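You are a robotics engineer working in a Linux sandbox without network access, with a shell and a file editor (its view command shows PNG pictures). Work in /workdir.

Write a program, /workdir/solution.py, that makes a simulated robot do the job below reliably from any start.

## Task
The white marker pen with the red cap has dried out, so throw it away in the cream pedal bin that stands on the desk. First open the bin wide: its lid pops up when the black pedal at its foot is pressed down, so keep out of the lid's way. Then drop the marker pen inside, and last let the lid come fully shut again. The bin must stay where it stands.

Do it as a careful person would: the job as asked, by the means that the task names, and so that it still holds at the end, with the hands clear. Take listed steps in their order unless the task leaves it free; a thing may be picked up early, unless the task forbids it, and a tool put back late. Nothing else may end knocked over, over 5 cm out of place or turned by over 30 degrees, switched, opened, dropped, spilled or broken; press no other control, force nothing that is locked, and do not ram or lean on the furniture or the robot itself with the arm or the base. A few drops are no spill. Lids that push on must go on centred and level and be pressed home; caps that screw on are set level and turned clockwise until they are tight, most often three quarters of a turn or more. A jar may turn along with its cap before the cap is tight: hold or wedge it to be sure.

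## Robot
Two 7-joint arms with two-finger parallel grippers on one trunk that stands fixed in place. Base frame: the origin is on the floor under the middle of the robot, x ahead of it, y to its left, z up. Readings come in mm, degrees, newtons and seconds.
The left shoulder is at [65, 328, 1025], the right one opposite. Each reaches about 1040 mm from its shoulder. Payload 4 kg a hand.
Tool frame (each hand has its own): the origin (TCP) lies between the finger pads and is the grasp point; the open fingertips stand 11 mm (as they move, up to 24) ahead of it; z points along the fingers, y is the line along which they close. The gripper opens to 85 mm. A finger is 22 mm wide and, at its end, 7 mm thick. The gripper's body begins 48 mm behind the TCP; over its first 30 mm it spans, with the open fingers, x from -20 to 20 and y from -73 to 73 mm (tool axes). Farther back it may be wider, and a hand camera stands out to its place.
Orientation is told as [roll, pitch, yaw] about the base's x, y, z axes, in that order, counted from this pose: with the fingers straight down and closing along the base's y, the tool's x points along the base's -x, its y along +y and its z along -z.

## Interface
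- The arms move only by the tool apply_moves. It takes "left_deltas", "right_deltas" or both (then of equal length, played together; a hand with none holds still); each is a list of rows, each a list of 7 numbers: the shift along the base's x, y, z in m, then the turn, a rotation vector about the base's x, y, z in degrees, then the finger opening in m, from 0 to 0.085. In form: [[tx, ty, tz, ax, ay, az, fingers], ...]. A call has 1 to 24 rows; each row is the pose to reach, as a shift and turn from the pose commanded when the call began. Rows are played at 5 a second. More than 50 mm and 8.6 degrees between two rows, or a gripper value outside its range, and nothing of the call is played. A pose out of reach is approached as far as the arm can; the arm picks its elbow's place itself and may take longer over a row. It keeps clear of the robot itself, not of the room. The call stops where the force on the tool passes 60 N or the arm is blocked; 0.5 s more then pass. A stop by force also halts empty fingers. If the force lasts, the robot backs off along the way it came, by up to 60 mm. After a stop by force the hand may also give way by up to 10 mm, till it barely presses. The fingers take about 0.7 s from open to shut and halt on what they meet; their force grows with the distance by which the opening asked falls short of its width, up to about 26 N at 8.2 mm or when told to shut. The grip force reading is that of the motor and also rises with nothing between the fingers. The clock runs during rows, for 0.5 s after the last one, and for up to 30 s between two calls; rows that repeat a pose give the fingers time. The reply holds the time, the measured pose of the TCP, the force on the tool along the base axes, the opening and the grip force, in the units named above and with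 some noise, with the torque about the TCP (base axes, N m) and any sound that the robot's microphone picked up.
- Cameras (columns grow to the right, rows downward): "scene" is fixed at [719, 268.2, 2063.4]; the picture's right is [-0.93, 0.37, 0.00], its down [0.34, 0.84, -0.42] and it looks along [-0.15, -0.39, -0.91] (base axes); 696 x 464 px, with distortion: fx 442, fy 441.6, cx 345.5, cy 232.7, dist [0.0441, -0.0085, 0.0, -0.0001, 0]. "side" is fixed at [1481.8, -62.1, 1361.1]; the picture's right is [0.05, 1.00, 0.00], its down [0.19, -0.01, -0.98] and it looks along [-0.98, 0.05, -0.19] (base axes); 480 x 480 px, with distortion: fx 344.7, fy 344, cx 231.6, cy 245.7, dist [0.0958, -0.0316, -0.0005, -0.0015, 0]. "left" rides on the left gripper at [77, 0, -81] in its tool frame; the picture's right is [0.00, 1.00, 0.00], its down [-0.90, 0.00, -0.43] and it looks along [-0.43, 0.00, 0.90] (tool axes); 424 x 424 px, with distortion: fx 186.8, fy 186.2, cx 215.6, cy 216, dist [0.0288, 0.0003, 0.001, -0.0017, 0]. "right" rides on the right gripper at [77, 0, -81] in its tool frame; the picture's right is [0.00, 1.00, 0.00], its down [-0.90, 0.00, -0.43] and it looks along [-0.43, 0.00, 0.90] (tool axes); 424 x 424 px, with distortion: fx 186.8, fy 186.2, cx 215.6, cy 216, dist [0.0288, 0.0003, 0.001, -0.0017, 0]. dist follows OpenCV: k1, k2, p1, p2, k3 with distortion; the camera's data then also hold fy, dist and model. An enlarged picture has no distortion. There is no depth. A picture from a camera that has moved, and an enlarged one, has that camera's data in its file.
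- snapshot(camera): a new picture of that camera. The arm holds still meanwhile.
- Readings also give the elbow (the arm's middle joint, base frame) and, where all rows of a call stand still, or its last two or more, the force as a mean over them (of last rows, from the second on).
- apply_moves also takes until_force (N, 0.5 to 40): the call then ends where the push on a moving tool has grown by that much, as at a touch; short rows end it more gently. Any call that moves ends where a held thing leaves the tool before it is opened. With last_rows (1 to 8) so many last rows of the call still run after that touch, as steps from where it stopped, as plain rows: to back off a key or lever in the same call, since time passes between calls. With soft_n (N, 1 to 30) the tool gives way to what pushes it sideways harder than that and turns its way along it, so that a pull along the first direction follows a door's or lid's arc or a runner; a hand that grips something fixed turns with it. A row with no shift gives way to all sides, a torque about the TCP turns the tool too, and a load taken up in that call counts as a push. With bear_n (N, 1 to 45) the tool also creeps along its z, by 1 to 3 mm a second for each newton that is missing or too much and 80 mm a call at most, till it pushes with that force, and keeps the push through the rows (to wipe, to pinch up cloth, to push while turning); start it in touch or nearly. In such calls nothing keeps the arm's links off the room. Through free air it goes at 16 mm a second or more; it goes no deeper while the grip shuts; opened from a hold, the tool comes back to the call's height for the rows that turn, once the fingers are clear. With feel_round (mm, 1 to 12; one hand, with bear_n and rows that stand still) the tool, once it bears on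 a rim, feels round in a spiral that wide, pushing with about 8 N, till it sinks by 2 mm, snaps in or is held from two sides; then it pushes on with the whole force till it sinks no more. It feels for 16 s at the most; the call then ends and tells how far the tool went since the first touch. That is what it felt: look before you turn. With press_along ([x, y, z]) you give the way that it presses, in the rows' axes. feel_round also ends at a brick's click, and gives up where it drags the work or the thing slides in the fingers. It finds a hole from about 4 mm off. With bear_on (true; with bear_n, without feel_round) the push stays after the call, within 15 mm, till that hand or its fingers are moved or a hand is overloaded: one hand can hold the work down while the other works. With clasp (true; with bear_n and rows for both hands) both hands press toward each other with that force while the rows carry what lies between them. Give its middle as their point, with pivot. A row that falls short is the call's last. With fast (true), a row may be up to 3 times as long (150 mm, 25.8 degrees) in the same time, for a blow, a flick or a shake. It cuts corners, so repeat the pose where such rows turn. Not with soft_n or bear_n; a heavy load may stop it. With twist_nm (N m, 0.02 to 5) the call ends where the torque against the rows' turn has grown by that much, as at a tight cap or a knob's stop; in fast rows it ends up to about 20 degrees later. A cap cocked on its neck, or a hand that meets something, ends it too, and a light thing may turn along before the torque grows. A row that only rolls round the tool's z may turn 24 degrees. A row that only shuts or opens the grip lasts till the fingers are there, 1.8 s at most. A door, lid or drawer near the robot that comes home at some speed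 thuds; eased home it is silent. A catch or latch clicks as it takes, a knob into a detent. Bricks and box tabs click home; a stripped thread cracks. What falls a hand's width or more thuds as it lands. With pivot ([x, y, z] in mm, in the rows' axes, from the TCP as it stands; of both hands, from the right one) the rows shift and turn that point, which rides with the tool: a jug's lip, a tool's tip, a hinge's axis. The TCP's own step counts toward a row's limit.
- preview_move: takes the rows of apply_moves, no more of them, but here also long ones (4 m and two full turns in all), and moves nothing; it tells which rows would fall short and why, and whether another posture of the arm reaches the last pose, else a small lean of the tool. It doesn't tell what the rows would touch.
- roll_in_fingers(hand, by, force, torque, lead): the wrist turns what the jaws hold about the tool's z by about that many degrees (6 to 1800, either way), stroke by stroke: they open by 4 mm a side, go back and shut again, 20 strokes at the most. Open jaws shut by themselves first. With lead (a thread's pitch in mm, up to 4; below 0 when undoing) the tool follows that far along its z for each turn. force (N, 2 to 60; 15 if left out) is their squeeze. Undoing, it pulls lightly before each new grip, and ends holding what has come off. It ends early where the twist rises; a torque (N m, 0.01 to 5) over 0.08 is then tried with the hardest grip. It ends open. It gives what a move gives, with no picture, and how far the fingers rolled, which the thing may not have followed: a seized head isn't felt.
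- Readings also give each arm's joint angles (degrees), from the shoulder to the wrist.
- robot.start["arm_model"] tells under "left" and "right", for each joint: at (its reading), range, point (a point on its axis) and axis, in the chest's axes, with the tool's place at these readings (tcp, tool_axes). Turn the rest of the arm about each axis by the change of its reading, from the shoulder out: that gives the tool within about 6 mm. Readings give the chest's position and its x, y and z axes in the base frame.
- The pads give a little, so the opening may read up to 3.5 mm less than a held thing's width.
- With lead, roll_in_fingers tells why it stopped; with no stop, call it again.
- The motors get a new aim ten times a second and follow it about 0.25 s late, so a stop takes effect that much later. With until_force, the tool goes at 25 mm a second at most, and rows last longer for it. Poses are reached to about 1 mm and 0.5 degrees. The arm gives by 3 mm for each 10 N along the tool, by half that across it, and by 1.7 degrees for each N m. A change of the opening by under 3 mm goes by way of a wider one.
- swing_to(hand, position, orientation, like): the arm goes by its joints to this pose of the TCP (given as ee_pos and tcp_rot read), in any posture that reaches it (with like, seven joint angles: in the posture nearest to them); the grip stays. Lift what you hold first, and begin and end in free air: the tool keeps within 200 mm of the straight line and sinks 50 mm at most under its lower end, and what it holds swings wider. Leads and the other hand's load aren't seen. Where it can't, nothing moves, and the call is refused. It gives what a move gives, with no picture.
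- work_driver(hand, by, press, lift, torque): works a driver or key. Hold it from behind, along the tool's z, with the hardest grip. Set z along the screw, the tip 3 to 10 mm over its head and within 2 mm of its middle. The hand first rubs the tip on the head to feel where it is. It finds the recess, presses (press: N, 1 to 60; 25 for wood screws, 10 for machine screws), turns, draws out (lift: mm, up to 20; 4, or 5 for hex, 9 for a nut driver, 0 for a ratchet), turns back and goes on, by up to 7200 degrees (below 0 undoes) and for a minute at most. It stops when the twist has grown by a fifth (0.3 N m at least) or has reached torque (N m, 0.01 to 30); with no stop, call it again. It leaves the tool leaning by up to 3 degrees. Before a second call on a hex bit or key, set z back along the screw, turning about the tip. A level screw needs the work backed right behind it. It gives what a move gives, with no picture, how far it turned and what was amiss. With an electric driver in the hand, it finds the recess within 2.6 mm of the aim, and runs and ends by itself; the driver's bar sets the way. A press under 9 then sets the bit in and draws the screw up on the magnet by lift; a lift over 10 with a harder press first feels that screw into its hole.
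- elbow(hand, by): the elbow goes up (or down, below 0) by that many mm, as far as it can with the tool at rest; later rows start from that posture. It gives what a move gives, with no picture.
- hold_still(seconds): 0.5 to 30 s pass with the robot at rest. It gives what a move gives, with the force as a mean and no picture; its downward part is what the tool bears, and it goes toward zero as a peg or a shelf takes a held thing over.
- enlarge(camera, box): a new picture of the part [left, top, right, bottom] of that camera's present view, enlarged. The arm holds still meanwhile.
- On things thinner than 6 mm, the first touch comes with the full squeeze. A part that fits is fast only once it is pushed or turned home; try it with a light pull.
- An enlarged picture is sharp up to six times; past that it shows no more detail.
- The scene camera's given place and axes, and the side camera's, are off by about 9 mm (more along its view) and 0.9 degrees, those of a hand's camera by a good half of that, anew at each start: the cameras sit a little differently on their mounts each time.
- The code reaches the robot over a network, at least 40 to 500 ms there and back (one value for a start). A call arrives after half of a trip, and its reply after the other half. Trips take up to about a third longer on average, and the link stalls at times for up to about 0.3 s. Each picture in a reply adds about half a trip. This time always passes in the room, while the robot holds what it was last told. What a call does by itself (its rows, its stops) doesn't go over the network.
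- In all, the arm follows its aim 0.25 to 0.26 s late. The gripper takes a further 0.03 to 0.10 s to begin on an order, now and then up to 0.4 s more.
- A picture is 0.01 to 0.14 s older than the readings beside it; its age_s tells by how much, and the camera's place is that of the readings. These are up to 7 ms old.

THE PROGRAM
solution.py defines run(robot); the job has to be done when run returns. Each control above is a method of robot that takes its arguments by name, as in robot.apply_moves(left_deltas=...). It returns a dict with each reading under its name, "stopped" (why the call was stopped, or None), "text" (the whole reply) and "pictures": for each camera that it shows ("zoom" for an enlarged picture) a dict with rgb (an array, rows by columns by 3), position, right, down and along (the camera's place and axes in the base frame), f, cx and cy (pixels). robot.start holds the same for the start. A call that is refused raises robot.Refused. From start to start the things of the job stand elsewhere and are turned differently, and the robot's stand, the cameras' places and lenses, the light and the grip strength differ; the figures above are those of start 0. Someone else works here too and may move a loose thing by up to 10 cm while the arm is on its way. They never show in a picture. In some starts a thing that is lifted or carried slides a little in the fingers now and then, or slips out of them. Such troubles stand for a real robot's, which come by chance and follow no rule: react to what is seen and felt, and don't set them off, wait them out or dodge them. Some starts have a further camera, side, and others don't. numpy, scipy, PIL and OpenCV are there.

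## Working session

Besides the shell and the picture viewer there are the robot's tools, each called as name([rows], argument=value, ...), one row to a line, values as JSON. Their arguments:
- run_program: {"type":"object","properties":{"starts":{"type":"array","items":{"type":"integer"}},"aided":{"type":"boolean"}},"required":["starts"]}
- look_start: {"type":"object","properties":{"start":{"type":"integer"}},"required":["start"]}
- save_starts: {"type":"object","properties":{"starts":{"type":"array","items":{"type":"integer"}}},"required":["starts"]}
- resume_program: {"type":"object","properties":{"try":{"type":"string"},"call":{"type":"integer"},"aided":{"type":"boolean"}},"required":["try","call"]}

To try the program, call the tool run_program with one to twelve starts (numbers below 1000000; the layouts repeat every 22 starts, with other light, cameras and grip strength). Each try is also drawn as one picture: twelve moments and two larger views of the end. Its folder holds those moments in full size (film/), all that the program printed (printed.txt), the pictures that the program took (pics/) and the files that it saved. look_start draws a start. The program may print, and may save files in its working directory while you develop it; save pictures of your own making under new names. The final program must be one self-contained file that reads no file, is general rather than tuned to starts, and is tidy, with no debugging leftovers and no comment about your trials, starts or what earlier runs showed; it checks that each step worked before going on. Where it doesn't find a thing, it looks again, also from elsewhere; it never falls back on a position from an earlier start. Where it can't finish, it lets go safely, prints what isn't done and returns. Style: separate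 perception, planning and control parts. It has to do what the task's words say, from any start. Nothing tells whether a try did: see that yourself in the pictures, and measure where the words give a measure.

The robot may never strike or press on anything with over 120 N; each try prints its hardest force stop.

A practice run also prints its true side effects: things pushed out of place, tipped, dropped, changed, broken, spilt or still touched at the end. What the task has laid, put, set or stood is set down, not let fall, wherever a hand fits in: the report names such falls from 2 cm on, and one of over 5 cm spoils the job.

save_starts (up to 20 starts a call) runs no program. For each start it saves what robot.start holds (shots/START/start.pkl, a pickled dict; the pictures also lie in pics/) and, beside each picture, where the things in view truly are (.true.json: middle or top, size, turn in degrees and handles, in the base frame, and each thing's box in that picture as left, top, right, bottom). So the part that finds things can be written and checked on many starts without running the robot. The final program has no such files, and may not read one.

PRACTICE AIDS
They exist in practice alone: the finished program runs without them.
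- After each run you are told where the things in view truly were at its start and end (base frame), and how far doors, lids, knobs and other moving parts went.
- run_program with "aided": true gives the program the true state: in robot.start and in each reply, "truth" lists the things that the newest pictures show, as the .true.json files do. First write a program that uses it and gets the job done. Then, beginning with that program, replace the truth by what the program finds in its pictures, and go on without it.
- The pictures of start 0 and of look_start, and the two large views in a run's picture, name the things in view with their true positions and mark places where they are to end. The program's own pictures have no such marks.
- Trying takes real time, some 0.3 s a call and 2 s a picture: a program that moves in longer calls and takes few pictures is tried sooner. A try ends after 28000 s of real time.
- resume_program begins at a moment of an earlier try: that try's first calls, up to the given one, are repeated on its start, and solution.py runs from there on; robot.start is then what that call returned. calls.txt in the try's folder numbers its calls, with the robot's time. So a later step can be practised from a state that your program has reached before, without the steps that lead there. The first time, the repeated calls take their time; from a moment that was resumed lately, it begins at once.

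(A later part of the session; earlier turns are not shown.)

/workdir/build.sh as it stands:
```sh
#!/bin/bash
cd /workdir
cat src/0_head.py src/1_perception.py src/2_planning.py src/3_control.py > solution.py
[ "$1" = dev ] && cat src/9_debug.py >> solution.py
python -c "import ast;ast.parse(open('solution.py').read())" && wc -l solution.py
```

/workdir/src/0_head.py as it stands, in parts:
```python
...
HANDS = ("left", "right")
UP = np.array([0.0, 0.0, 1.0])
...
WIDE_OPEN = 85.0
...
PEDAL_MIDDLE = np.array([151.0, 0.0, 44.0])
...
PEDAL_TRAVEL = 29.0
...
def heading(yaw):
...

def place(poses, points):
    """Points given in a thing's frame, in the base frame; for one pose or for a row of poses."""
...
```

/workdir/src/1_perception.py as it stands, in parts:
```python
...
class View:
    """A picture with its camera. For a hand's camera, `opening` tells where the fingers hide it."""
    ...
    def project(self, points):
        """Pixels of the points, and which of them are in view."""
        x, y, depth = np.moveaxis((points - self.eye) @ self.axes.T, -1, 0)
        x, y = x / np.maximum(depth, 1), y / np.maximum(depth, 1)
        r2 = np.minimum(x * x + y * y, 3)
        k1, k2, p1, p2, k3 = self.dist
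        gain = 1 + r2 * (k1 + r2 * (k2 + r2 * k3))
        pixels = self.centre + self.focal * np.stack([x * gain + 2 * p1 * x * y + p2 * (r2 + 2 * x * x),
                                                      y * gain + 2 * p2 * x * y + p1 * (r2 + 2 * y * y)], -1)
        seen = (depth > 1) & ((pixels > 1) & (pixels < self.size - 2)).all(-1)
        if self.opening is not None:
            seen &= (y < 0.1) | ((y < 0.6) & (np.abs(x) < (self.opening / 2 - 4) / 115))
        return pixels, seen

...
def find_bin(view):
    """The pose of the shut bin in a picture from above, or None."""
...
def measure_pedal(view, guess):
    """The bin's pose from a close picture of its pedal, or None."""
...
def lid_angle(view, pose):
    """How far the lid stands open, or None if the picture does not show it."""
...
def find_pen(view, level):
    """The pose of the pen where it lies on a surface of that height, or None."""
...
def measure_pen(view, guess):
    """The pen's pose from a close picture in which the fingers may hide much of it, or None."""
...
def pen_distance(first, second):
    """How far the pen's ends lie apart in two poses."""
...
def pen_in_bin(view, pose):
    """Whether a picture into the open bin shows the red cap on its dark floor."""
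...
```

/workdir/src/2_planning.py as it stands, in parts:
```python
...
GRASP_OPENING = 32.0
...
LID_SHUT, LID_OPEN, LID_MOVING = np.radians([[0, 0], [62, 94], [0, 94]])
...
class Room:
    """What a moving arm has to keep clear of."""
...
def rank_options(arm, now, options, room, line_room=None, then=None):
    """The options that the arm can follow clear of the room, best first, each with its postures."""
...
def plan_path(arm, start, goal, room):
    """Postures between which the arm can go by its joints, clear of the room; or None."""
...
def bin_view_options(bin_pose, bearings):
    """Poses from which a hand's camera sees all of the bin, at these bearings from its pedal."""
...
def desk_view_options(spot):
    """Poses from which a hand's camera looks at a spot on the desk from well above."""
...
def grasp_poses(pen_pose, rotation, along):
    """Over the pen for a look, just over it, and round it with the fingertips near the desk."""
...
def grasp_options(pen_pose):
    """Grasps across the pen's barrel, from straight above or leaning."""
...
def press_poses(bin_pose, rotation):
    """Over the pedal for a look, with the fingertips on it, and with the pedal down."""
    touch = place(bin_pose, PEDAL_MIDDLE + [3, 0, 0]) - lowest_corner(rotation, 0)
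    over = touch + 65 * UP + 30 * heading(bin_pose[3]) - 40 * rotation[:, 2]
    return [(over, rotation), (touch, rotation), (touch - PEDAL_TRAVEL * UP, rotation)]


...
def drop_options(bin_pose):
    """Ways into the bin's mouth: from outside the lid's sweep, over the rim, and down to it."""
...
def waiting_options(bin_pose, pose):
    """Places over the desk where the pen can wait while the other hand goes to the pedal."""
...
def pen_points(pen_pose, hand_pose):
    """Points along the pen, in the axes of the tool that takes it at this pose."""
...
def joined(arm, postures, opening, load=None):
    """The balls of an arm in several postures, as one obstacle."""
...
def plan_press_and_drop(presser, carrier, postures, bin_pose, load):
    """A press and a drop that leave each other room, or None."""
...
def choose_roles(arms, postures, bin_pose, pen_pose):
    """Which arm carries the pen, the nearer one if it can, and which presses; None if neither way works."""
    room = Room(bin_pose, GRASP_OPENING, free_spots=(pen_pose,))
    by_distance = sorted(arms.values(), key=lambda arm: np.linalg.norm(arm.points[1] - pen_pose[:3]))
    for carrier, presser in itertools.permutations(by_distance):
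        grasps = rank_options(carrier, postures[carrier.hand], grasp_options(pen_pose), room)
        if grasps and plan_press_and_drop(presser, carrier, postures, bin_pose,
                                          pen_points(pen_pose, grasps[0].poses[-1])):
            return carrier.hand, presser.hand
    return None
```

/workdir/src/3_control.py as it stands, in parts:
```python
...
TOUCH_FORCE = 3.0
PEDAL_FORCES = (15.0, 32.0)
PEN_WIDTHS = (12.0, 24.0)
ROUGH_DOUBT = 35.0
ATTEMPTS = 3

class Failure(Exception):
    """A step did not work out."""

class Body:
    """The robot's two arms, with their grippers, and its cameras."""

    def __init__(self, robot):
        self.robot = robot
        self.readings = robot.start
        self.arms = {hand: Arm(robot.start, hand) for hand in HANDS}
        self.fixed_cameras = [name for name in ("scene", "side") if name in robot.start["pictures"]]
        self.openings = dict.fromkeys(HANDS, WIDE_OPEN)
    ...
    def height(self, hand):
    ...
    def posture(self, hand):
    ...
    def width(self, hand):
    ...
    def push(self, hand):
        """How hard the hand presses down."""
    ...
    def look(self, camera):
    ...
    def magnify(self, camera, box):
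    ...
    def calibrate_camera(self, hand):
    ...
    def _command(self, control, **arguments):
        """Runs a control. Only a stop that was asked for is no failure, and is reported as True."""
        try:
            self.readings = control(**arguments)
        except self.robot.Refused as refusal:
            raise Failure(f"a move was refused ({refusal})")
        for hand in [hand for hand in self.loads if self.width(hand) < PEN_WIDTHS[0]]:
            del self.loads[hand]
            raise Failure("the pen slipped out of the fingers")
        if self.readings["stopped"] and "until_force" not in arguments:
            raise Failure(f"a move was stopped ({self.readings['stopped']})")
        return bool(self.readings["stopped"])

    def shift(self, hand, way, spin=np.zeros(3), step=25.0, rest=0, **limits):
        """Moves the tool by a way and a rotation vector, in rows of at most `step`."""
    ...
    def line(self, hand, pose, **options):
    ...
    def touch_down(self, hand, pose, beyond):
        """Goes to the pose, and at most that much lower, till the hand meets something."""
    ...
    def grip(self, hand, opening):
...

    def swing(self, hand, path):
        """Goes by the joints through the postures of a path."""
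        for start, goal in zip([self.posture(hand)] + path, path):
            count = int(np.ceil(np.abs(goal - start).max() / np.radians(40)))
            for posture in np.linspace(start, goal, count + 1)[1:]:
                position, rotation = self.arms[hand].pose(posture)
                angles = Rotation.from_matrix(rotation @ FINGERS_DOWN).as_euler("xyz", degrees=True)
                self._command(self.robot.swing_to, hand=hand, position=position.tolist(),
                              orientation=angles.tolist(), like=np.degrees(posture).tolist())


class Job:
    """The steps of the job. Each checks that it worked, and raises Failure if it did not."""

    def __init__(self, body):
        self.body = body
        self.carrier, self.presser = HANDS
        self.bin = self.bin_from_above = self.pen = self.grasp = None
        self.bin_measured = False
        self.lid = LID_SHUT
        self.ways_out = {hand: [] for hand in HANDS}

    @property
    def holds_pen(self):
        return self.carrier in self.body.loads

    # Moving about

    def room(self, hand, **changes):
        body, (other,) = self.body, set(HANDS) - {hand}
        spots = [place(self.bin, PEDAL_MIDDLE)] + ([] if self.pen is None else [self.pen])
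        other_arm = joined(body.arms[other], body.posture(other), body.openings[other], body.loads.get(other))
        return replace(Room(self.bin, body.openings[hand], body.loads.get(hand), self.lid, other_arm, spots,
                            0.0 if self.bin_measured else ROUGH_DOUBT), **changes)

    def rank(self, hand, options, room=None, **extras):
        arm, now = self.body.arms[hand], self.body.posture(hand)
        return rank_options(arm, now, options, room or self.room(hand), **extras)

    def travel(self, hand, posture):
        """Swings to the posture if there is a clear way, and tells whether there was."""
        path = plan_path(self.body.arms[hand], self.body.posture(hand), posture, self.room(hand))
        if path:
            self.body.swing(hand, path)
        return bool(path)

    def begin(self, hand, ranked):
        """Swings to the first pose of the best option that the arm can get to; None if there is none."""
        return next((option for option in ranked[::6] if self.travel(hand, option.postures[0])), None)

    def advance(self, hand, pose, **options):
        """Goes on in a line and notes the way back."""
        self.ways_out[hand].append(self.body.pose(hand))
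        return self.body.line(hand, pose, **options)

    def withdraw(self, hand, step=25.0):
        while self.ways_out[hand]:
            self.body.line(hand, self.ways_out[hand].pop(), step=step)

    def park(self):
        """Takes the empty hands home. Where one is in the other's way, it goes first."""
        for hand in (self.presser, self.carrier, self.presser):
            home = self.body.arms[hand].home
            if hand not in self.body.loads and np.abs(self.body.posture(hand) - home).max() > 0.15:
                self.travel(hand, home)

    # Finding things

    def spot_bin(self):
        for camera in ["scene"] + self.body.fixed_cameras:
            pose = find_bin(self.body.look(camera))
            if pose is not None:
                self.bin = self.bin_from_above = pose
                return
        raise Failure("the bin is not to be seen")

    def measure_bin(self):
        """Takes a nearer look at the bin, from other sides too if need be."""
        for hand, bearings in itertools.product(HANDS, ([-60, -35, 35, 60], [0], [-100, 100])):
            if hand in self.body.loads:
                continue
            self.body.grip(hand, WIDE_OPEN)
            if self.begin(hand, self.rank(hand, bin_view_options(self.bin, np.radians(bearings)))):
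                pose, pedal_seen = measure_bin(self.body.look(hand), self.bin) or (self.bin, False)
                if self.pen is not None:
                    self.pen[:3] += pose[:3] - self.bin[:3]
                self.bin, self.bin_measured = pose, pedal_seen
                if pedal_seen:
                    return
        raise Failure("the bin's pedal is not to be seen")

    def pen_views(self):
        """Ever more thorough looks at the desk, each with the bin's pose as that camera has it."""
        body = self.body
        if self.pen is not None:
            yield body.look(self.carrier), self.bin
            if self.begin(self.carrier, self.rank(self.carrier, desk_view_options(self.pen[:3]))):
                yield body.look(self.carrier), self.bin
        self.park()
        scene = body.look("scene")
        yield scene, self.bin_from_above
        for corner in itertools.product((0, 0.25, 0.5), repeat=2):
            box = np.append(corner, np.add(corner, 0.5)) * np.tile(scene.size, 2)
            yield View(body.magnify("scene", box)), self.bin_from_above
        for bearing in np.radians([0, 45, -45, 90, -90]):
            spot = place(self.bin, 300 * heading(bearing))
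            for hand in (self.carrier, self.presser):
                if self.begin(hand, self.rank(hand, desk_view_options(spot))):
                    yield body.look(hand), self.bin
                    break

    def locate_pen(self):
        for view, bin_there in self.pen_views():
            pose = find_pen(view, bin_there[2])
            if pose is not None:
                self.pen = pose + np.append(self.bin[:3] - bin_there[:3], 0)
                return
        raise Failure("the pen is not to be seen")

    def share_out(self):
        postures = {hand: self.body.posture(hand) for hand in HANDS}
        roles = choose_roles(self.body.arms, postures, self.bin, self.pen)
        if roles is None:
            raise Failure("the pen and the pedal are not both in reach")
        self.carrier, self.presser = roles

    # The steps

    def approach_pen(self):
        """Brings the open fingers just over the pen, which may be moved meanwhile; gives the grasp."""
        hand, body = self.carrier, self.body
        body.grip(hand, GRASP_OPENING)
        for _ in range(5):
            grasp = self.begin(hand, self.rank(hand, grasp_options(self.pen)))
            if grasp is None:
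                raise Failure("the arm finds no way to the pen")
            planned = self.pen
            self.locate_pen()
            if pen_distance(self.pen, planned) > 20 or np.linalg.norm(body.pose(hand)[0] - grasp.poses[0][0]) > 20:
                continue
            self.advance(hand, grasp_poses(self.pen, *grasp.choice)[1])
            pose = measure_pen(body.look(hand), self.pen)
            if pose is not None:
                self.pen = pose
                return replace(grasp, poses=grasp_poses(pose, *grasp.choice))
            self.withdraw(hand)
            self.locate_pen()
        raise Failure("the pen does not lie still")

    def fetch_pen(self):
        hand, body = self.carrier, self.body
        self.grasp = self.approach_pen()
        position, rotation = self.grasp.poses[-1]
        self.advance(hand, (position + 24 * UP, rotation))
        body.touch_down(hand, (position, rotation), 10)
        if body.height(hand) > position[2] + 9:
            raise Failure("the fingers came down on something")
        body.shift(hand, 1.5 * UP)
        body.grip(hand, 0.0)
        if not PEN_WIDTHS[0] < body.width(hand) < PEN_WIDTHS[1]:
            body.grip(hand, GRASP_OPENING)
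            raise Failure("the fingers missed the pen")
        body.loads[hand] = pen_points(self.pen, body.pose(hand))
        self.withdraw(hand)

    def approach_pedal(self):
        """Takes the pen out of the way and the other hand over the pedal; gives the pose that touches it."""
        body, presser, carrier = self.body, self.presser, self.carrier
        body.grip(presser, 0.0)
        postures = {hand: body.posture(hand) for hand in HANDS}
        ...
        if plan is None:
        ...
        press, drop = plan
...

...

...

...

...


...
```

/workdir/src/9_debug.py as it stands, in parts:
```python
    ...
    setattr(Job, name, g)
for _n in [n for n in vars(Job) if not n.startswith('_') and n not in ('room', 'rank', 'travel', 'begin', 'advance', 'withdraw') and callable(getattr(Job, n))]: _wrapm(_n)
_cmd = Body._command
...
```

View /workdir/v/a.png

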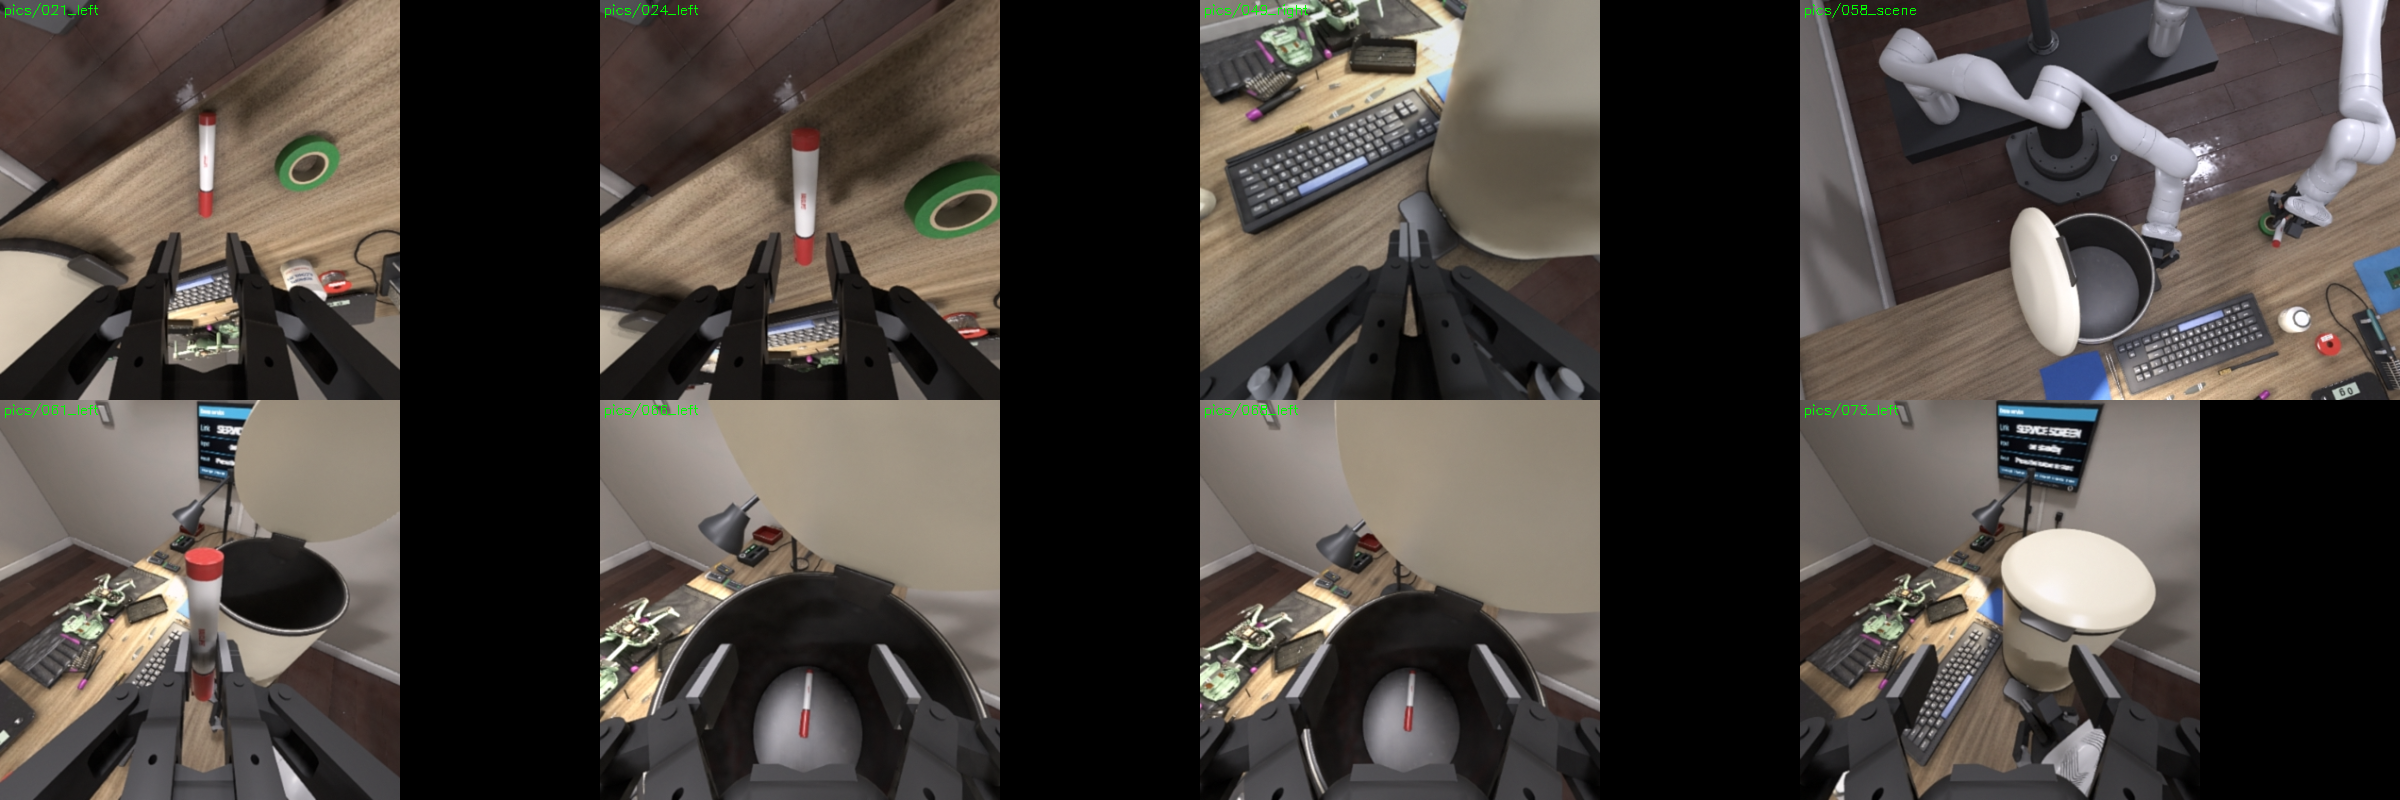

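```bash
cd /workdir && python - <<'E'
p='/workdir/src/3_control.py';s=open(p).read()
s=s.replace('''class Body:''','''class Slip(Failure):
    """The pen left the fingers before it was let go."""


class Body:''')
s=s.replace('raise Failure("the pen slipped out of the fingers")','raise Slip("the pen slipped out of the fingers")')
s=s.replace("ATTEMPTS = 3","LID_WIDE, LID_AJAR = np.radians([55, 4])\nATTEMPTS = 6")
i=s.index('class Job:')
s=s[:i]+'''class Job:
    """The steps of the job. Each checks that it worked, and raises Failure if it did not."""

    def __init__(self, body):
        self.body = body
        self.carrier, self.presser = HANDS
        self.bin = self.bin_from_above = self.pen = self.grasp = self.drop = None
        self.doubt = ROUGH_DOUBT
        self.lid = LID_SHUT
        self.ways_out = {hand: [] for hand in HANDS}

    # Moving about

    def room(self, hand, **changes):
        body, (other,) = self.body, set(HANDS) - {hand}
        spots = [place(self.bin, PEDAL_MIDDLE)] + ([] if self.pen is None else [self.pen])
        other_arm = joined(body.arms[other], body.posture(other), body.openings[other], body.loads.get(other))
        room = Room(self.bin, body.openings[hand], body.loads.get(hand), self.lid, other_arm, spots, self.doubt)
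        return replace(room, **changes)

    def rank(self, hand, options, room=None, **extras):
        arm, now = self.body.arms[hand], self.body.posture(hand)
        return rank_options(arm, now, options, room or self.room(hand), **extras)

    def travel(self, hand, posture):
        """Swings to the posture if there is a clear way, and tells whether there was."""
        path = plan_path(self.body.arms[hand], self.body.posture(hand), posture, self.room(hand))
        if path:
            self.body.swing(hand, path)
        return bool(path)

    def begin(self, hand, ranked):
        """Swings to the first pose of the best option that the arm can get to; None if there is none."""
        return next((option for option in ranked[::6] if self.travel(hand, option.postures[0])), None)

    def advance(self, hand, pose, **options):
        """Goes on in a line and notes the way back."""
        self.ways_out[hand].append(self.body.pose(hand))
        return self.body.line(hand, pose, **options)

    def withdraw(self, hand):
        while self.ways_out[hand]:
            self.body.line(hand, self.ways_out[hand][-1])
            self.ways_out[hand].pop()

    def park(self):
        """Takes the empty hands home. Where one is in the other's way, it goes first."""
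        for hand in (self.presser, self.carrier, self.presser):
            home = self.body.arms[hand].home
            if hand not in self.body.loads and np.abs(self.body.posture(hand) - home).max() > 0.15:
                self.travel(hand, home)

    # Finding things

    def spot_bin(self):
        self.bin_from_above = find_bin(self.body.look("scene"))
        if self.bin_from_above is None:
            raise Failure("the bin is not to be seen")
        self.bin, self.pen, self.doubt = self.bin_from_above, None, ROUGH_DOUBT

    def inspect_bin(self):
        """Takes a nearer look at the bin, from other sides too if need be."""
        for hand, bearings in itertools.product((self.carrier, self.presser), ([-60, -35, 35, 60], [0], [-100, 100])):
            self.body.grip(hand, WIDE_OPEN)
            if self.begin(hand, self.rank(hand, bin_view_options(self.bin, np.radians(bearings)))):
                pose, pedal_seen = measure_bin(self.body.look(hand), self.bin) or (self.bin, False)
                self.pen[:3] += pose[:3] - self.bin[:3]
                self.bin = pose
                if pedal_seen:
                    self.doubt = 0.0
                    return
        raise Failure("the bin's pedal is not to be seen")

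    def pen_views(self):
        """Ever more thorough looks at the desk, each with the bin's pose as that camera has it."""
        body = self.body
        if self.pen is not None:
            yield body.look(self.carrier), self.bin
            if self.begin(self.carrier, self.rank(self.carrier, desk_view_options(self.pen[:3]))):
                yield body.look(self.carrier), self.bin
        self.park()
        scene = body.look("scene")
        yield scene, self.bin_from_above
        for corner in itertools.product((0, 0.25, 0.5), repeat=2):
            box = np.append(corner, np.add(corner, 0.5)) * np.tile(scene.size, 2)
            yield View(body.magnify("scene", box)), self.bin_from_above
        for bearing in np.radians([0, 45, -45, 90, -90]):
            spot = place(self.bin, 300 * heading(bearing))
            for hand in (self.carrier, self.presser):
                if self.begin(hand, self.rank(hand, desk_view_options(spot))):
                    yield body.look(hand), self.bin
                    break

    def locate_pen(self):
        for view, bin_there in self.pen_views():
            pose = find_pen(view, bin_there[2])
            if pose is not None:
                self.pen = pose + np.append(self.bin[:3] - bin_there[:3], 0)
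                return
        raise Failure("the pen is not to be seen")

    def share_out(self):
        postures = {hand: self.body.posture(hand) for hand in HANDS}
        roles = choose_roles(self.body.arms, postures, self.bin, self.pen)
        if roles is None:
            raise Failure("the pen and the pedal are not both in reach")
        self.carrier, self.presser, self.drop = roles

    # Fetching the pen

    def approach_pen(self):
        """Brings the open fingers just over the pen, which may be moved meanwhile; gives the grasp."""
        hand, body = self.carrier, self.body
        body.grip(hand, GRASP_OPENING)
        for _ in range(5):
            grasp = self.begin(hand, self.rank(hand, grasp_options(self.pen), then=self.drop.postures[0]))
            if grasp is None:
                raise Failure("the arm finds no way to the pen")
            planned = self.pen
            self.locate_pen()
            if pen_distance(self.pen, planned) > 20 or np.linalg.norm(body.pose(hand)[0] - grasp.poses[0][0]) > 20:
                continue
            self.advance(hand, grasp_poses(self.pen, *grasp.choice)[1])
            pose = measure_pen(body.look(hand), self.pen)
            if pose is not None:
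                self.pen = pose
                return replace(grasp, poses=grasp_poses(pose, *grasp.choice))
            self.withdraw(hand)
            self.locate_pen()
        raise Failure("the pen does not lie still")

    def fetch_pen(self):
        hand, body = self.carrier, self.body
        self.grasp = self.approach_pen()
        position, rotation = self.grasp.poses[-1]
        self.advance(hand, (position + 24 * UP, rotation))
        body.touch_down(hand, (position, rotation), 10)
        if body.height(hand) > position[2] + 9:
            raise Failure("the fingers came down on something")
        body.shift(hand, 1.5 * UP)
        body.grip(hand, 0.0)
        if not PEN_WIDTHS[0] < body.width(hand) < PEN_WIDTHS[1]:
            body.grip(hand, GRASP_OPENING)
            raise Failure("the fingers missed the pen")
        body.loads[hand] = pen_points(self.pen, body.pose(hand))
        self.withdraw(hand)

    def put_pen_back(self):
        hand, body = self.carrier, self.body
        if not self.travel(hand, self.grasp.postures[0]):
            raise Failure("the arm finds no way to put the pen down")
        self.advance(hand, self.grasp.poses[1], until_force=TOUCH_FORCE)
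        self.ways_out[hand].append(body.pose(hand))
        body.touch_down(hand, self.grasp.poses[2], 10)
        body.let_go(hand, GRASP_OPENING)
        self.withdraw(hand)

    # Working the bin

    def approach_pedal(self):
        """Takes the pen out of the way and the other hand over the pedal; gives the pose that touches it."""
        body, presser, carrier = self.body, self.presser, self.carrier
        body.grip(presser, 0.0)
        postures = {hand: body.posture(hand) for hand in HANDS}
        plan = plan_press_and_drop(body.arms[presser], body.arms[carrier], postures, self.bin, body.loads[carrier])
        if plan is None:
            raise Failure("the two arms find no room at the bin")
        press, self.drop = plan
        room = self.room(carrier, lid=LID_MOVING, other_arm=joined(body.arms[presser], press.postures, 0.0))
        waits = self.rank(carrier, waiting_options(self.bin, body.pose(carrier)), room, then=self.drop.postures[0])
        if not (self.begin(carrier, waits) and self.begin(presser, [press])):
            raise Failure("the arm finds no way to the pedal")
        pose = measure_pedal(body.look(presser), self.bin)
        if pose is None:
            raise Failure("the pedal is not where it was")
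        return press_poses(pose, press.poses[0][1])[1]

    def open_lid(self):
        hand, body = self.presser, self.body
        position, rotation = self.approach_pedal()
        if self.advance(hand, (position + 14 * UP, rotation), until_force=2 * TOUCH_FORCE):
            raise Failure("the way to the pedal is blocked")
        self.ways_out[hand].append(body.pose(hand))
        if not body.touch_down(hand, (position, rotation), 12):
            raise Failure("the fingers missed the pedal")
        self.pedal_top, self.lid = body.height(hand), LID_MOVING
        body.shift(hand, -(PEDAL_TRAVEL + 3) * UP, step=3.0, rest=3)
        for _ in range(10):
            before = body.height(hand)
            body.shift(hand, -3.0 * UP, rest=3)
            if body.push(hand) > (PEDAL_FORCES[0] if before - body.height(hand) < 1 else PEDAL_FORCES[1]):
                break
        if self.pedal_top - body.height(hand) < PEDAL_TRAVEL - 5 or body.push(hand) < PEDAL_FORCES[0]:
            raise Failure("the pedal did not go all the way down")
        angle = lid_angle(body.look("scene"), self.bin_from_above)

    def reach_over_mouth(self):
        hand = self.carrier
        room = self.room(hand, opening=WIDE_OPEN)
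        drop = self.begin(hand, self.rank(hand, drop_options(self.bin), room, line_room=replace(room, lid=LID_OPEN)))
        if drop is None:
            raise Failure("the arm finds no way to the bin's mouth")
        lid_angle(self.body.look(hand), self.bin)
        for pose in drop.poses[1:]:
            self.advance(hand, pose)

    def drop_pen(self):
        """Lets the pen go in the bin's mouth. One that slips on the way may be inside too, so it looks."""
        hand, body = self.carrier, self.body
        try:
            self.reach_over_mouth()
        except Slip as slip:
            print(f"Setback: {slip}.")
            self.withdraw(hand)
            self.reach_over_mouth()
        body.let_go(hand, WIDE_OPEN)
        inside = pen_in_bin(body.look(hand), self.bin)
        body.line(hand, self.ways_out[hand].pop())
        if not (pen_in_bin(body.look(hand), self.bin) or inside):
            raise Failure("the pen is not to be seen in the bin")

    def release_lid(self):
        """Takes the pen's hand out of the lid's way, eases the pedal up, and leaves it."""
        hand, body = self.presser, self.body
        self.withdraw(self.carrier)
        if self.lid is LID_MOVING:
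            body.shift(hand, 20 * UP, step=2.5)
            for _ in range(6):
                if body.height(hand) > self.pedal_top + 1.5:
                    break
                body.shift(hand, 10 * UP, step=0.5)
            self.lid = LID_SHUT
        self.withdraw(hand)

    # The whole of it

    def clear_away(self):
        """Leaves the bin alone, sets the pen down if it is still held, and takes the hands home."""
        self.release_lid()
        if self.body.loads:
            self.park()
            self.put_pen_back()
        self.park()

    def throw_pen_away(self):
        self.clear_away()
        self.spot_bin()
        self.locate_pen()
        self.share_out()
        self.inspect_bin()
        self.fetch_pen()
        self.open_lid()
        self.drop_pen()

    def shut_lid(self):
        self.release_lid()
        angle = lid_angle(self.body.look(self.carrier), self.bin)
        if angle is None or angle > LID_AJAR:
            raise Failure("the lid is not seen to be shut")


def persist(step, times):
    """Tries a step again after each failure, and tells whether it worked in the end."""
    for _ in range(times):
        try:
            step()
            return True
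        except Failure as failure:
            print(f"Setback: {failure}.")
    return False


def run(robot):
    job = Job(Body(robot))
    for hand in HANDS:
        job.body.calibrate_camera(hand)
    if not persist(job.throw_pen_away, ATTEMPTS):
        print("Not done: the pen is not seen to be in the bin.")
    elif not persist(job.shut_lid, 3):
        print("Not done: the pen is in the bin, but the lid is not seen to be shut.")
    else:
        print("Done: the pen is in the bin and the lid is shut.")
    if not persist(job.clear_away, 3):
        print("Not done: the hands could not be taken clear.")
'''
s=s.replace('''    def swing(self''','''    def let_go(self, hand, opening):
        self.loads.pop(hand, None)
        self.grip(hand, opening)

    def swing(self''')
s=s.replace("self.bin = self.bin_from_above = self.pen = self.grasp = self.drop = None","self.bin = self.bin_from_above = self.pen = self.grasp = self.drop = self.pedal_top = None")
s=s.replace("ATTEMPTS = 6","ATTEMPTS = 4")
open(p,'w').write(s)
p='/workdir/src/2_planning.py';s=open(p).read()
s=s.replace("over = touch + 65 * UP + 30 * heading(bin_pose[3]) - 40 * rotation[:, 2]","over = touch + 40 * UP + 25 * heading(bin_pose[3]) - 90 * rotation[:, 2]")
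s=s.replace('''        if grasps and plan_press_and_drop(presser, carrier, postures, bin_pose,
                                          pen_points(pen_pose, grasps[0].poses[-1])):
            return carrier.hand, presser.hand''','''        plan = grasps and plan_press_and_drop(presser, carrier, postures, bin_pose,
                                              pen_points(pen_pose, grasps[0].poses[-1]))
        if plan:
            return carrier.hand, presser.hand, plan[1]''')
s=s.replace('''"""Which arm carries the pen, the nearer one if it can, and which presses; None if neither way works."""''','''"""The hand for the pen (the nearer one if it can), the hand for the pedal, and the drop; or None."""''')
open(p,'w').write(s)
p='/workdir/src/1_perception.py';s=open(p).read()
s=s.replace("((y < 0.6) &","((y < 0.8) &")
open(p,'w').write(s)
p='/workdir/src/9_debug.py';s=open(p).read()
s=s.replace("'advance', 'withdraw')","'advance', 'withdraw', 'pen_views')")
open(p,'w').write(s)
E
./build.sh dev
cat > sm.sh <<'E'
#!/bin/bash
# sm.sh run_dirs : summary of perception results and events
for d in "$@"; do echo "== $d: $(tr '\n' ' ' < $d/printed.txt | cut -c1-400)"; 
grep -E "^   (find_|measure_|lid_angle|pen_in|camera_off|mouth)|FAILURE|-> None|heard|stopped in|left the" $d/log.txt | grep -v "by as much as was ask" | sed -E "s/pedal bin //g; s/marker //g; s/ \[[0-9.]+s\]//; s/q \[[^]]*\]//; s/ +/ /g; s/F \[[^]]*\]//; s/\| other z [0-9.]+ F [-0-9.]+//" | cut -c1-220 | tr '\n' ';'; echo; done
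E
chmod +x sm.sh
```

```text
1202 solution.py
```

run_program(starts=[0,1,2,3,17,21], aided=true)

```text
start 0: the program ran to its end; ended at 147 s after 67 calls; force stops 0; side effects: none; picture: runs/011_start0/film.png
truly, at the start (base frame, mm): pedal bin lid middle [680.0, -99.0, 1113.0], turned to -0.0 degrees (shut 0.0, open 94.0); marker pen middle [736.0, 132.0, 759.0], turned 85.0 degrees
truly, at the end (base frame, mm): pedal bin lid middle [680.0, -99.0, 1113.0], turned to -0.0 degrees (shut 0.0, open 94.0); marker pen middle [696.0, -99.0, 783.0], turned 118.0 degrees
truly, parts that move: pedal bin lid turns from 0 (shut) to 94 (open) degrees: -0 at the start, -0 to 68.2 on the way, -0 at the end; pedal turns from 0 (shut) to 6 (open) degrees: -0 at the start, -0 to 6.5 on the way, -0 at the end; space key slides from 0 (shut) to 3 (open) mm: -0 at the start, -0 to -0 on the way, -0 at the end; alt key slides from 0 (shut) to 3 (open) mm: -0 at the start, -0 to -0 on the way, -0 at the end; fn key slides from 0 (shut) to 3 (open) mm: -0 at the start, -0 to -0 on the way, -0 at the end; ctrl key slides from 0 (shut) to 3 (open) mm: -0 at the start, -0 to -0 on the way, -0 at the end; c key slides from 0 (shut) to 3 (open) mm: -0 at the start, -0 to -0 on the way, -0 at the end; v key slides from 0 (shut) to 3 (open) mm: -0 at the start, -0 to -0 on the way, -0 at the end
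Done: the pen is in the bin and the lid is shut.

start 1: the program ran to its end; ended at 154 s after 74 calls; force stops 0; side effects: none; picture: runs/011_start1/film.png
truly, at the start (base frame, mm): pedal bin lid middle [630.0, -49.0, 1113.0], turned to -0.0 degrees (shut 0.0, open 94.0); marker pen middle [684.0, 194.0, 759.0], turned 83.0 degrees
truly, at the end (base frame, mm): pedal bin lid middle [630.0, -49.0, 1113.0], turned to -0.0 degrees (shut 0.0, open 94.0); marker pen middle [655.0, -70.0, 783.0], turned 122.0 degrees
truly, parts that move: pedal bin lid turns from 0 (shut) to 94 (open) degrees: -0 at the start, -0 to 68.2 on the way, -0 at the end; pedal turns from 0 (shut) to 6 (open) degrees: -0 at the start, -0 to 6.5 on the way, -0 at the end; space key slides from 0 (shut) to 3 (open) mm: -0 at the start, -0 to -0 on the way, -0 at the end; second alt key slides from 0 (shut) to 3 (open) mm: -0 at the start, -0 to -0 on the way, -0 at the end; second fn key slides from 0 (shut) to 3 (open) mm: -0 at the start, -0 to -0 on the way, -0 at the end; alt key slides from 0 (shut) to 3 (open) mm: -0 at the start, -0 to -0 on the way, -0 at the end; n key slides from 0 (shut) to 3 (open) mm: -0 at the start, -0 to -0 on the way, -0 at the end; b key slides from 0 (shut) to 3 (open) mm: -0 at the start, -0 to -0 on the way, -0 at the end
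Done: the pen is in the bin and the lid is shut.

start 2: the program ran to its end; ended at 148 s after 69 calls; force stops 0; side effects: none; picture: runs/011_start2/film.png
truly, at the start (base frame, mm): pedal bin lid middle [680.0, -49.0, 1113.0], turned to -0.0 degrees (shut 0.0, open 94.0); marker pen middle [697.0, 221.0, 759.0], turned 41.0 degrees
truly, at the end (base frame, mm): pedal bin lid middle [680.0, -49.0, 1113.0], turned to -0.0 degrees (shut 0.0, open 94.0); marker pen middle [726.0, -87.0, 782.0], turned 16.0 degrees
truly, parts that move: pedal bin lid turns from 0 (shut) to 94 (open) degrees: -0 at the start, -0 to 68.2 on the way, -0 at the end; pedal turns from 0 (shut) to 6 (open) degrees: -0 at the start, -0 to 6.5 on the way, -0 at the end; ctrl key slides from 0 (shut) to 3 (open) mm: -0 at the start, -0 to -0 on the way, -0 at the end; shift key slides from 0 (shut) to 3 (open) mm: -0 at the start, -0 to -0 on the way, -0 at the end; fn key slides from 0 (shut) to 3 (open) mm: -0 at the start, -0 to -0 on the way, -0 at the end; caps key slides from 0 (shut) to 3 (open) mm: -0 at the start, -0 to -0 on the way, -0 at the end; tab key slides from 0 (shut) to 3 (open) mm: -0 at the start, -0 to -0 on the way, -0 at the end; z key slides from 0 (shut) to 3 (open) mm: -0 at the start, -0 to -0 on the way, -0 at the end
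Done: the pen is in the bin and the lid is shut.

start 3: the program ran to its end; ended at 163 s after 74 calls; force stops 0; side effects: none; picture: runs/011_start3/film.png
truly, at the start (base frame, mm): pedal bin lid middle [680.0, -99.0, 1113.0], turned to -0.0 degrees (shut 0.0, open 94.0); marker pen middle [581.0, 246.0, 759.0], turned -96.0 degrees
truly, at the end (base frame, mm): pedal bin lid middle [680.0, -99.0, 1113.0], turned to -0.0 degrees (shut 0.0, open 94.0); marker pen middle [711.0, -129.0, 784.0], turned -54.0 degrees
truly, parts that move: pedal bin lid turns from 0 (shut) to 94 (open) degrees: -0 at the start, -0 to 68.2 on the way, -0 at the end; pedal turns from 0 (shut) to 6 (open) degrees: -0 at the start, -0 to 6.5 on the way, -0 at the end; alt key slides from 0 (shut) to 3 (open) mm: -0 at the start, -0 to -0 on the way, -0 at the end; fn key slides from 0 (shut) to 3 (open) mm: -0 at the start, -0 to -0 on the way, -0 at the end; space key slides from 0 (shut) to 3 (open) mm: -0 at the start, -0 to -0 on the way, -0 at the end; ctrl key slides from 0 (shut) to 3 (open) mm: -0 at the start, -0 to -0 on the way, -0 at the end; c key slides from 0 (shut) to 3 (open) mm: -0 at the start, -0 to -0 on the way, -0 at the end; x key slides from 0 (shut) to 3 (open) mm: -0 at the start, -0 to -0 on the way, -0 at the end
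Done: the pen is in the bin and the lid is shut.

start 17: the program ran to its end; ended at 210 s after 96 calls; force stops 0; side effects: none; picture: runs/011_start17/film.png
truly, at the start (base frame, mm): pedal bin lid middle [411.0, -551.0, 1113.0], turned to -0.0 degrees (shut 0.0, open 94.0); marker pen middle [638.0, -229.0, 759.0], turned 135.0 degrees; desk lamp arm middle [480.0, -887.0, 1063.0], turned to -0.0 degrees (shut 0.0, open 80.0); pedal bin middle [410.0, -552.0, 922.0], turned 135.0 degrees
truly, at the end (base frame, mm): pedal bin lid middle [411.0, -551.0, 1113.0], turned to -0.0 degrees (shut 0.0, open 94.0); marker pen middle [422.0, -574.0, 783.0], turned 88.0 degrees; desk lamp arm middle [480.0, -887.0, 1063.0], turned to -0.0 degrees (shut 0.0, open 80.0); pedal bin middle [410.0, -552.0, 922.0], turned 135.0 degrees
truly, parts that move: pedal bin lid turns from 0 (shut) to 94 (open) degrees: -0 at the start, -0 to 68.2 on the way, -0 at the end; desk lamp arm turns from 0 (shut) to 80 (open) degrees: -0 at the start, -0 to -0 on the way, -0 at the end; pedal turns from 0 (shut) to 6 (open) degrees: -0 at the start, -0 to 6.5 on the way, -0 at the end; alt key slides from 0 (shut) to 3 (open) mm: -0 at the start, -0 to -0 on the way, -0 at the end; fn key slides from 0 (shut) to 3 (open) mm: -0 at the start, -0 to -0 on the way, -0 at the end; space key slides from 0 (shut) to 3 (open) mm: -0 at the start, -0 to -0 on the way, -0 at the end; ctrl key slides from 0 (shut) to 3 (open) mm: -0 at the start, -0 to -0 on the way, -0 at the end; x key slides from 0 (shut) to 3 (open) mm: -0 at the start, -0 to -0 on the way, -0 at the end
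Setback: the pen slipped out of the fingers.
Setback: a move was stopped (stopped (right hand): the held thing left the tool; the commanded pose is now the measured one).
Done: the pen is in the bin and the lid is shut.

start 21: the program ran to its end; ended at 146 s after 65 calls; force stops 0; side effects: none; picture: runs/011_start21/film.png
truly, at the start (base frame, mm): pedal bin lid middle [630.0, -99.0, 1113.0], turned to -0.0 degrees (shut 0.0, open 94.0); marker pen middle [706.0, 109.0, 759.0], turned -86.0 degrees; insulating tape middle [610.0, 400.0, 759.0], turned 90.0 degrees
truly, at the end (base frame, mm): pedal bin lid middle [630.0, -99.0, 1113.0], turned to -0.0 degrees (shut 0.0, open 94.0); marker pen middle [625.0, -103.0, 782.0], turned -76.0 degrees; insulating tape middle [610.0, 400.0, 759.0], turned 90.0 degrees
truly, parts that move: pedal bin lid turns from 0 (shut) to 94 (open) degrees: -0 at the start, -0 to 68.2 on the way, -0 at the end; pedal turns from 0 (shut) to 6 (open) degrees: -0 at the start, -0 to 6.5 on the way, -0 at the end; alt key slides from 0 (shut) to 3 (open) mm: -0 at the start, -0 to -0 on the way, -0 at the end; space key slides from 0 (shut) to 3 (open) mm: -0 at the start, -0 to -0 on the way, -0 at the end; fn key slides from 0 (shut) to 3 (open) mm: -0 at the start, -0 to -0 on the way, -0 at the end; ctrl key slides from 0 (shut) to 3 (open) mm: -0 at the start, -0 to -0 on the way, -0 at the end; c key slides from 0 (shut) to 3 (open) mm: -0 at the start, -0 to -0 on the way, -0 at the end; x key slides from 0 (shut) to 3 (open) mm: -0 at the start, -0 to -0 on the way, -0 at the end
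Done: the pen is in the bin and the lid is shut.
```

```bash
cd /workdir; ./sm.sh runs/011_*
```

```text
== runs/011_start0: Done: the pen is in the bin and the lid is shut. 
 camera_offset -> [ 2. 4.6 11.1]; camera_offset -> [-7.6 -0. 0.9]; find_bin #1 -> [675. -84. 715. 90.]; find_pen #2 -> [728.9 158.6 724. 84.3]; measure_bin #3 -> ([683.5 -99.5 755. 90.3], True); find_pen #4 -> [735.9 128.7 764. 84.4]; measure_pen #5 -> [735.4 130.7 764. 84.9]; measure_pedal #6 -> [ 684.5 -101.5 755. 92. ]; t 80.7 r line [670.4, 56.8, 791.9]  w 0.0  ['heard: click'] [('lid', 64.4), ('pen', ([683.0, 358.0, 925.0], 91.0))]; lid_angle #7 -> 71.0 deg; lid_angle #8 -> None; t 97.7 l line [683.5, -78.1, 1145.0]  w 84.6  ['heard: thud, thud'] [('lid', 68.2), ('pen', ([696.0, -99.0, 783.0], 118.0))]; pen_in_bin #9 -> True; pen_in_bin #10 -> True; t 112.5 r line [670.3, 58.1, 818.6]  w 0.0  ['heard: thud'] [('lid', -0.0), ('pen', ([696.0, -99.0, 783.0], 118.0))]; lid_angle #11 -> 0.0 deg;
== runs/011_start1: Done: the pen is in the bin and the lid is shut. 
 camera_offset -> [-8.8 -4.8 9.9]; camera_offset -> [ 6.8 4.6 -18. ]; find_bin #1 -> [602. -65. 737.5 90. ]; find_pen #2 -> [652.4 179.7 746.5 82.3]; measure_bin #3 -> ([632. -51. 752. 88.9], True); find_pen #4 -> [682.2 196.5 761. 81.3]; measure_pen #5 -> None; find_pen #6 -> [608. 201.3 761. 85. ]; find_pen #7 -> [607.8 195.7 761. 84.9]; measure_pen #8 -> [607.8 197.7 761. 85.3]; measure_pedal #9 -> [637. -55. 752. 91.]; t 95.2 r line [626.8, 103.7, 791.2]  w 0.0  ['heard: click'] [('lid', 67.3), ('pen', ([643.0, 406.0, 923.0], 133.0))]; lid_angle #10 -> 67.0 deg; lid_angle #11 -> None; t 110.4 l line [630.5, -29.0, 1140.1]  w 85.1  ['heard: thud'] [('lid', 68.2), ('pen', ([655.0, -70.0, 783.0], 122.0))]; pen_in_bin #12 -> True; pen_in_bin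 #13 -> True; t 125.4 r line [626.0, 104.5, 818.5]  w 0.0  ['heard: thud'] [('lid', -0.0), ('pen', ([655.0, -70.0, 783.0], 122.0))]; lid_angle #14 -> 0.0 deg;
== runs/011_start17: Setback: the pen slipped out of the fingers. Setback: a move was stopped (stopped (right hand): the held thing left the tool; the commanded pose is now the measured one). Done: the pen is in the bin and the lid is shut. 
 camera_offset -> [ 3.6 -0.2 -2.4]; camera_offset -> [ -0.8 -3.6 -11.4]; find_bin #1 -> [ 430. -545. 727.5 44. ]; find_pen #2 -> [ 663.2 -225.3 736.5 134.6]; measure_bin #3 -> ([ 407.5 -551. 751.5 46. ], True); find_pen #4 -> [ 637.3 -230.2 760.5 133.9]; measure_pen #5 -> [ 637.8 -230.2 760.5 133.9]; t 57.0 r swing [698.0, -215.8, 969.8]  w 8.3 dq 0  ['heard: thud'] [('lid', -0.0), ('pen', ([702.0, -219.0, 761.0], 136.0))];!! FAILURE in approach_pedal the pen slipped out of the fingers;!! FAILURE in open_lid the pen slipped out of the fingers;!! FAILURE in throw_pen_away the pen slipped out of the fingers; t 58.7 r swing [698.0, -215.7, 970.1]  w 0.1 dq 34  stopped (right hand): the held thing left the tool; the commanded pose is now the measured one [('lid', -0.0), ('pen', ([703.0, -219.0, 759.0], 136.0))];!! FAILURE in park a move was stopped (stopped (right hand): the held thing left the tool; the commanded pose is now the measured one);!! FAILURE in clear_away a move was stopped (stopped (right hand): the held thing left the tool; the commanded pose is now the measured one);!! FAILURE in throw_pen_away a move was stopped (stopped (right hand): the held thing left the tool; the commanded pose is now the measured one); find_bin #6 -> [ 430. -545. 727.5 44. ]; find_pen #7 -> [ 728.8 -215.8 736.5 136.4]; measure_bin #8 -> ([ 408. -551. 751. 46.3], True); find_pen #9 -> [ 701.8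 -220.3 760. 136. ]; measure_pen #10 -> [ 702.8 -220.3 760. 135.1]; measure_pedal #11 -> [ 411. -556. 751. 44.6]; t 143.3 l line [521.6, -439.9, 799.0]  w 0.1  ['heard: click'] [('lid', 47.3), ('pen', ([729.0, -220.0, 1025.0], 136.0))]; lid_angle #12 -> 70.0 deg; lid_angle #13 -> None; t 163.9 r line [422.8, -534.8, 1141.0]  w 85.1  ['heard: thud, thud'] [('lid', 68.2), ('pen', ([422.0, -574.0, 783.0], 88.0))]; pen_in_bin #14 -> True; pen_in_bin #15 -> True; t 180.2 l line [521.2, -439.1, 818.4]  w 0.1  ['heard: thud'] [('lid', -0.0), ('pen', ([422.0, -574.0, 783.0], 88.0))]; lid_angle #16 -> 1.0 deg;
== runs/011_start2: Done: the pen is in the bin and the lid is shut. 
 camera_offset -> [ 6.8 -2.8 -3.6]; camera_offset -> [-1.2 -1.6 2.7]; find_bin #1 -> [669. -67. 750. 92.]; find_pen #2 -> [687. 198.7 759. 40.3]; measure_bin #3 -> ([679.5 -50.5 756. 91.7], True); find_pen #4 -> [700.4 225.4 765. 40.7]; measure_pen #5 -> [700.9 226.4 765. 40.7]; measure_pedal #6 -> [682.5 -50.5 756. 91.7]; t 78.1 r line [668.7, 109.0, 791.6]  w 0.1  ['heard: click'] [('lid', 64.5), ('pen', ([661.0, 404.0, 931.0], 40.0))]; lid_angle #7 -> 65.0 deg; lid_angle #8 -> None; t 99.7 l line [681.3, -28.8, 1143.0]  w 85.5  ['heard: thud'] [('lid', 68.2), ('pen', ([726.0, -87.0, 782.0], 16.0))]; pen_in_bin #9 -> True; pen_in_bin #10 -> True; t 114.7 r line [668.2, 109.8, 818.4]  w 0.1  ['heard: thud'] [('lid', -0.0), ('pen', ([726.0, -87.0, 782.0], 16.0))]; lid_angle #11 -> 0.0 deg;
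== runs/011_start21: Done: the pen is in the bin and the lid is shut. 
 camera_offset -> [ 11.6 1.2 -16.5]; camera_offset -> [ 8.4 -3. -13.8]; find_bin #1 -> [642. -82. 752.5 90. ]; find_pen #2 -> [720.9 126.9 761.5 -86.6]; measure_bin #3 -> ([630. -99.5 755. 90. ], True); find_pen #4 -> [707.1 108. 764. -85.9]; measure_pen #5 -> [707.6 107. 764. -86.3]; measure_pedal #6 -> [ 632. -100.5 755. 90.9]; t 79.9 r line [623.1, 60.0, 791.3]  w 0.0  ['heard: click'] [('lid', 65.4), ('pen', ([629.0, 354.0, 926.0], -86.0))]; lid_angle #7 -> 68.0 deg; lid_angle #8 -> None; t 96.0 l line [629.5, -78.2, 1145.4]  w 85.1  ['heard: thud, thud'] [('lid', 68.2), ('pen', ([625.0, -103.0, 782.0], -76.0))]; pen_in_bin #9 -> True; pen_in_bin #10 -> True; lid_angle #11 -> 1.0 deg;
== runs/011_start3: Done: the pen is in the bin and the lid is shut. 
 camera_offset -> [ 4.4 -2.2 0.9]; camera_offset -> [ 1. 4.8 -7.8]; find_bin #1 -> [ 667. -111. 750. 88.]; find_pen #2 -> [566.8 231.8 759. -96.3]; measure_bin #3 -> ([ 682.5 -103.5 750. 90. ], True); find_pen #4 -> [582.7 244.9 759. -96.4]; measure_pen #5 -> None; find_pen #6 -> [620.4 193.1 759. -93.4]; find_pen #7 -> [621.8 191.9 759. -93. ]; measure_pen #8 -> [621.3 189.4 759. -93.4]; measure_pedal #9 -> [ 688.5 -101.5 750. 92.6]; t 93.7 r line [673.8, 57.2, 793.1]  w 0.0  ['heard: click'] [('lid', 60.9), ('pen', ([682.0, 355.0, 922.0], -45.0))]; lid_angle #10 -> 69.0 deg; lid_angle #11 -> None; t 110.7 l line [681.3, -81.5, 1140.2]  w 85.0  ['heard: thud'] [('lid', 68.2), ('pen', ([711.0, -129.0, 784.0], -54.0))]; pen_in_bin #12 -> True; pen_in_bin #13 -> True; lid_angle #14 -> -1.0 deg;
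```

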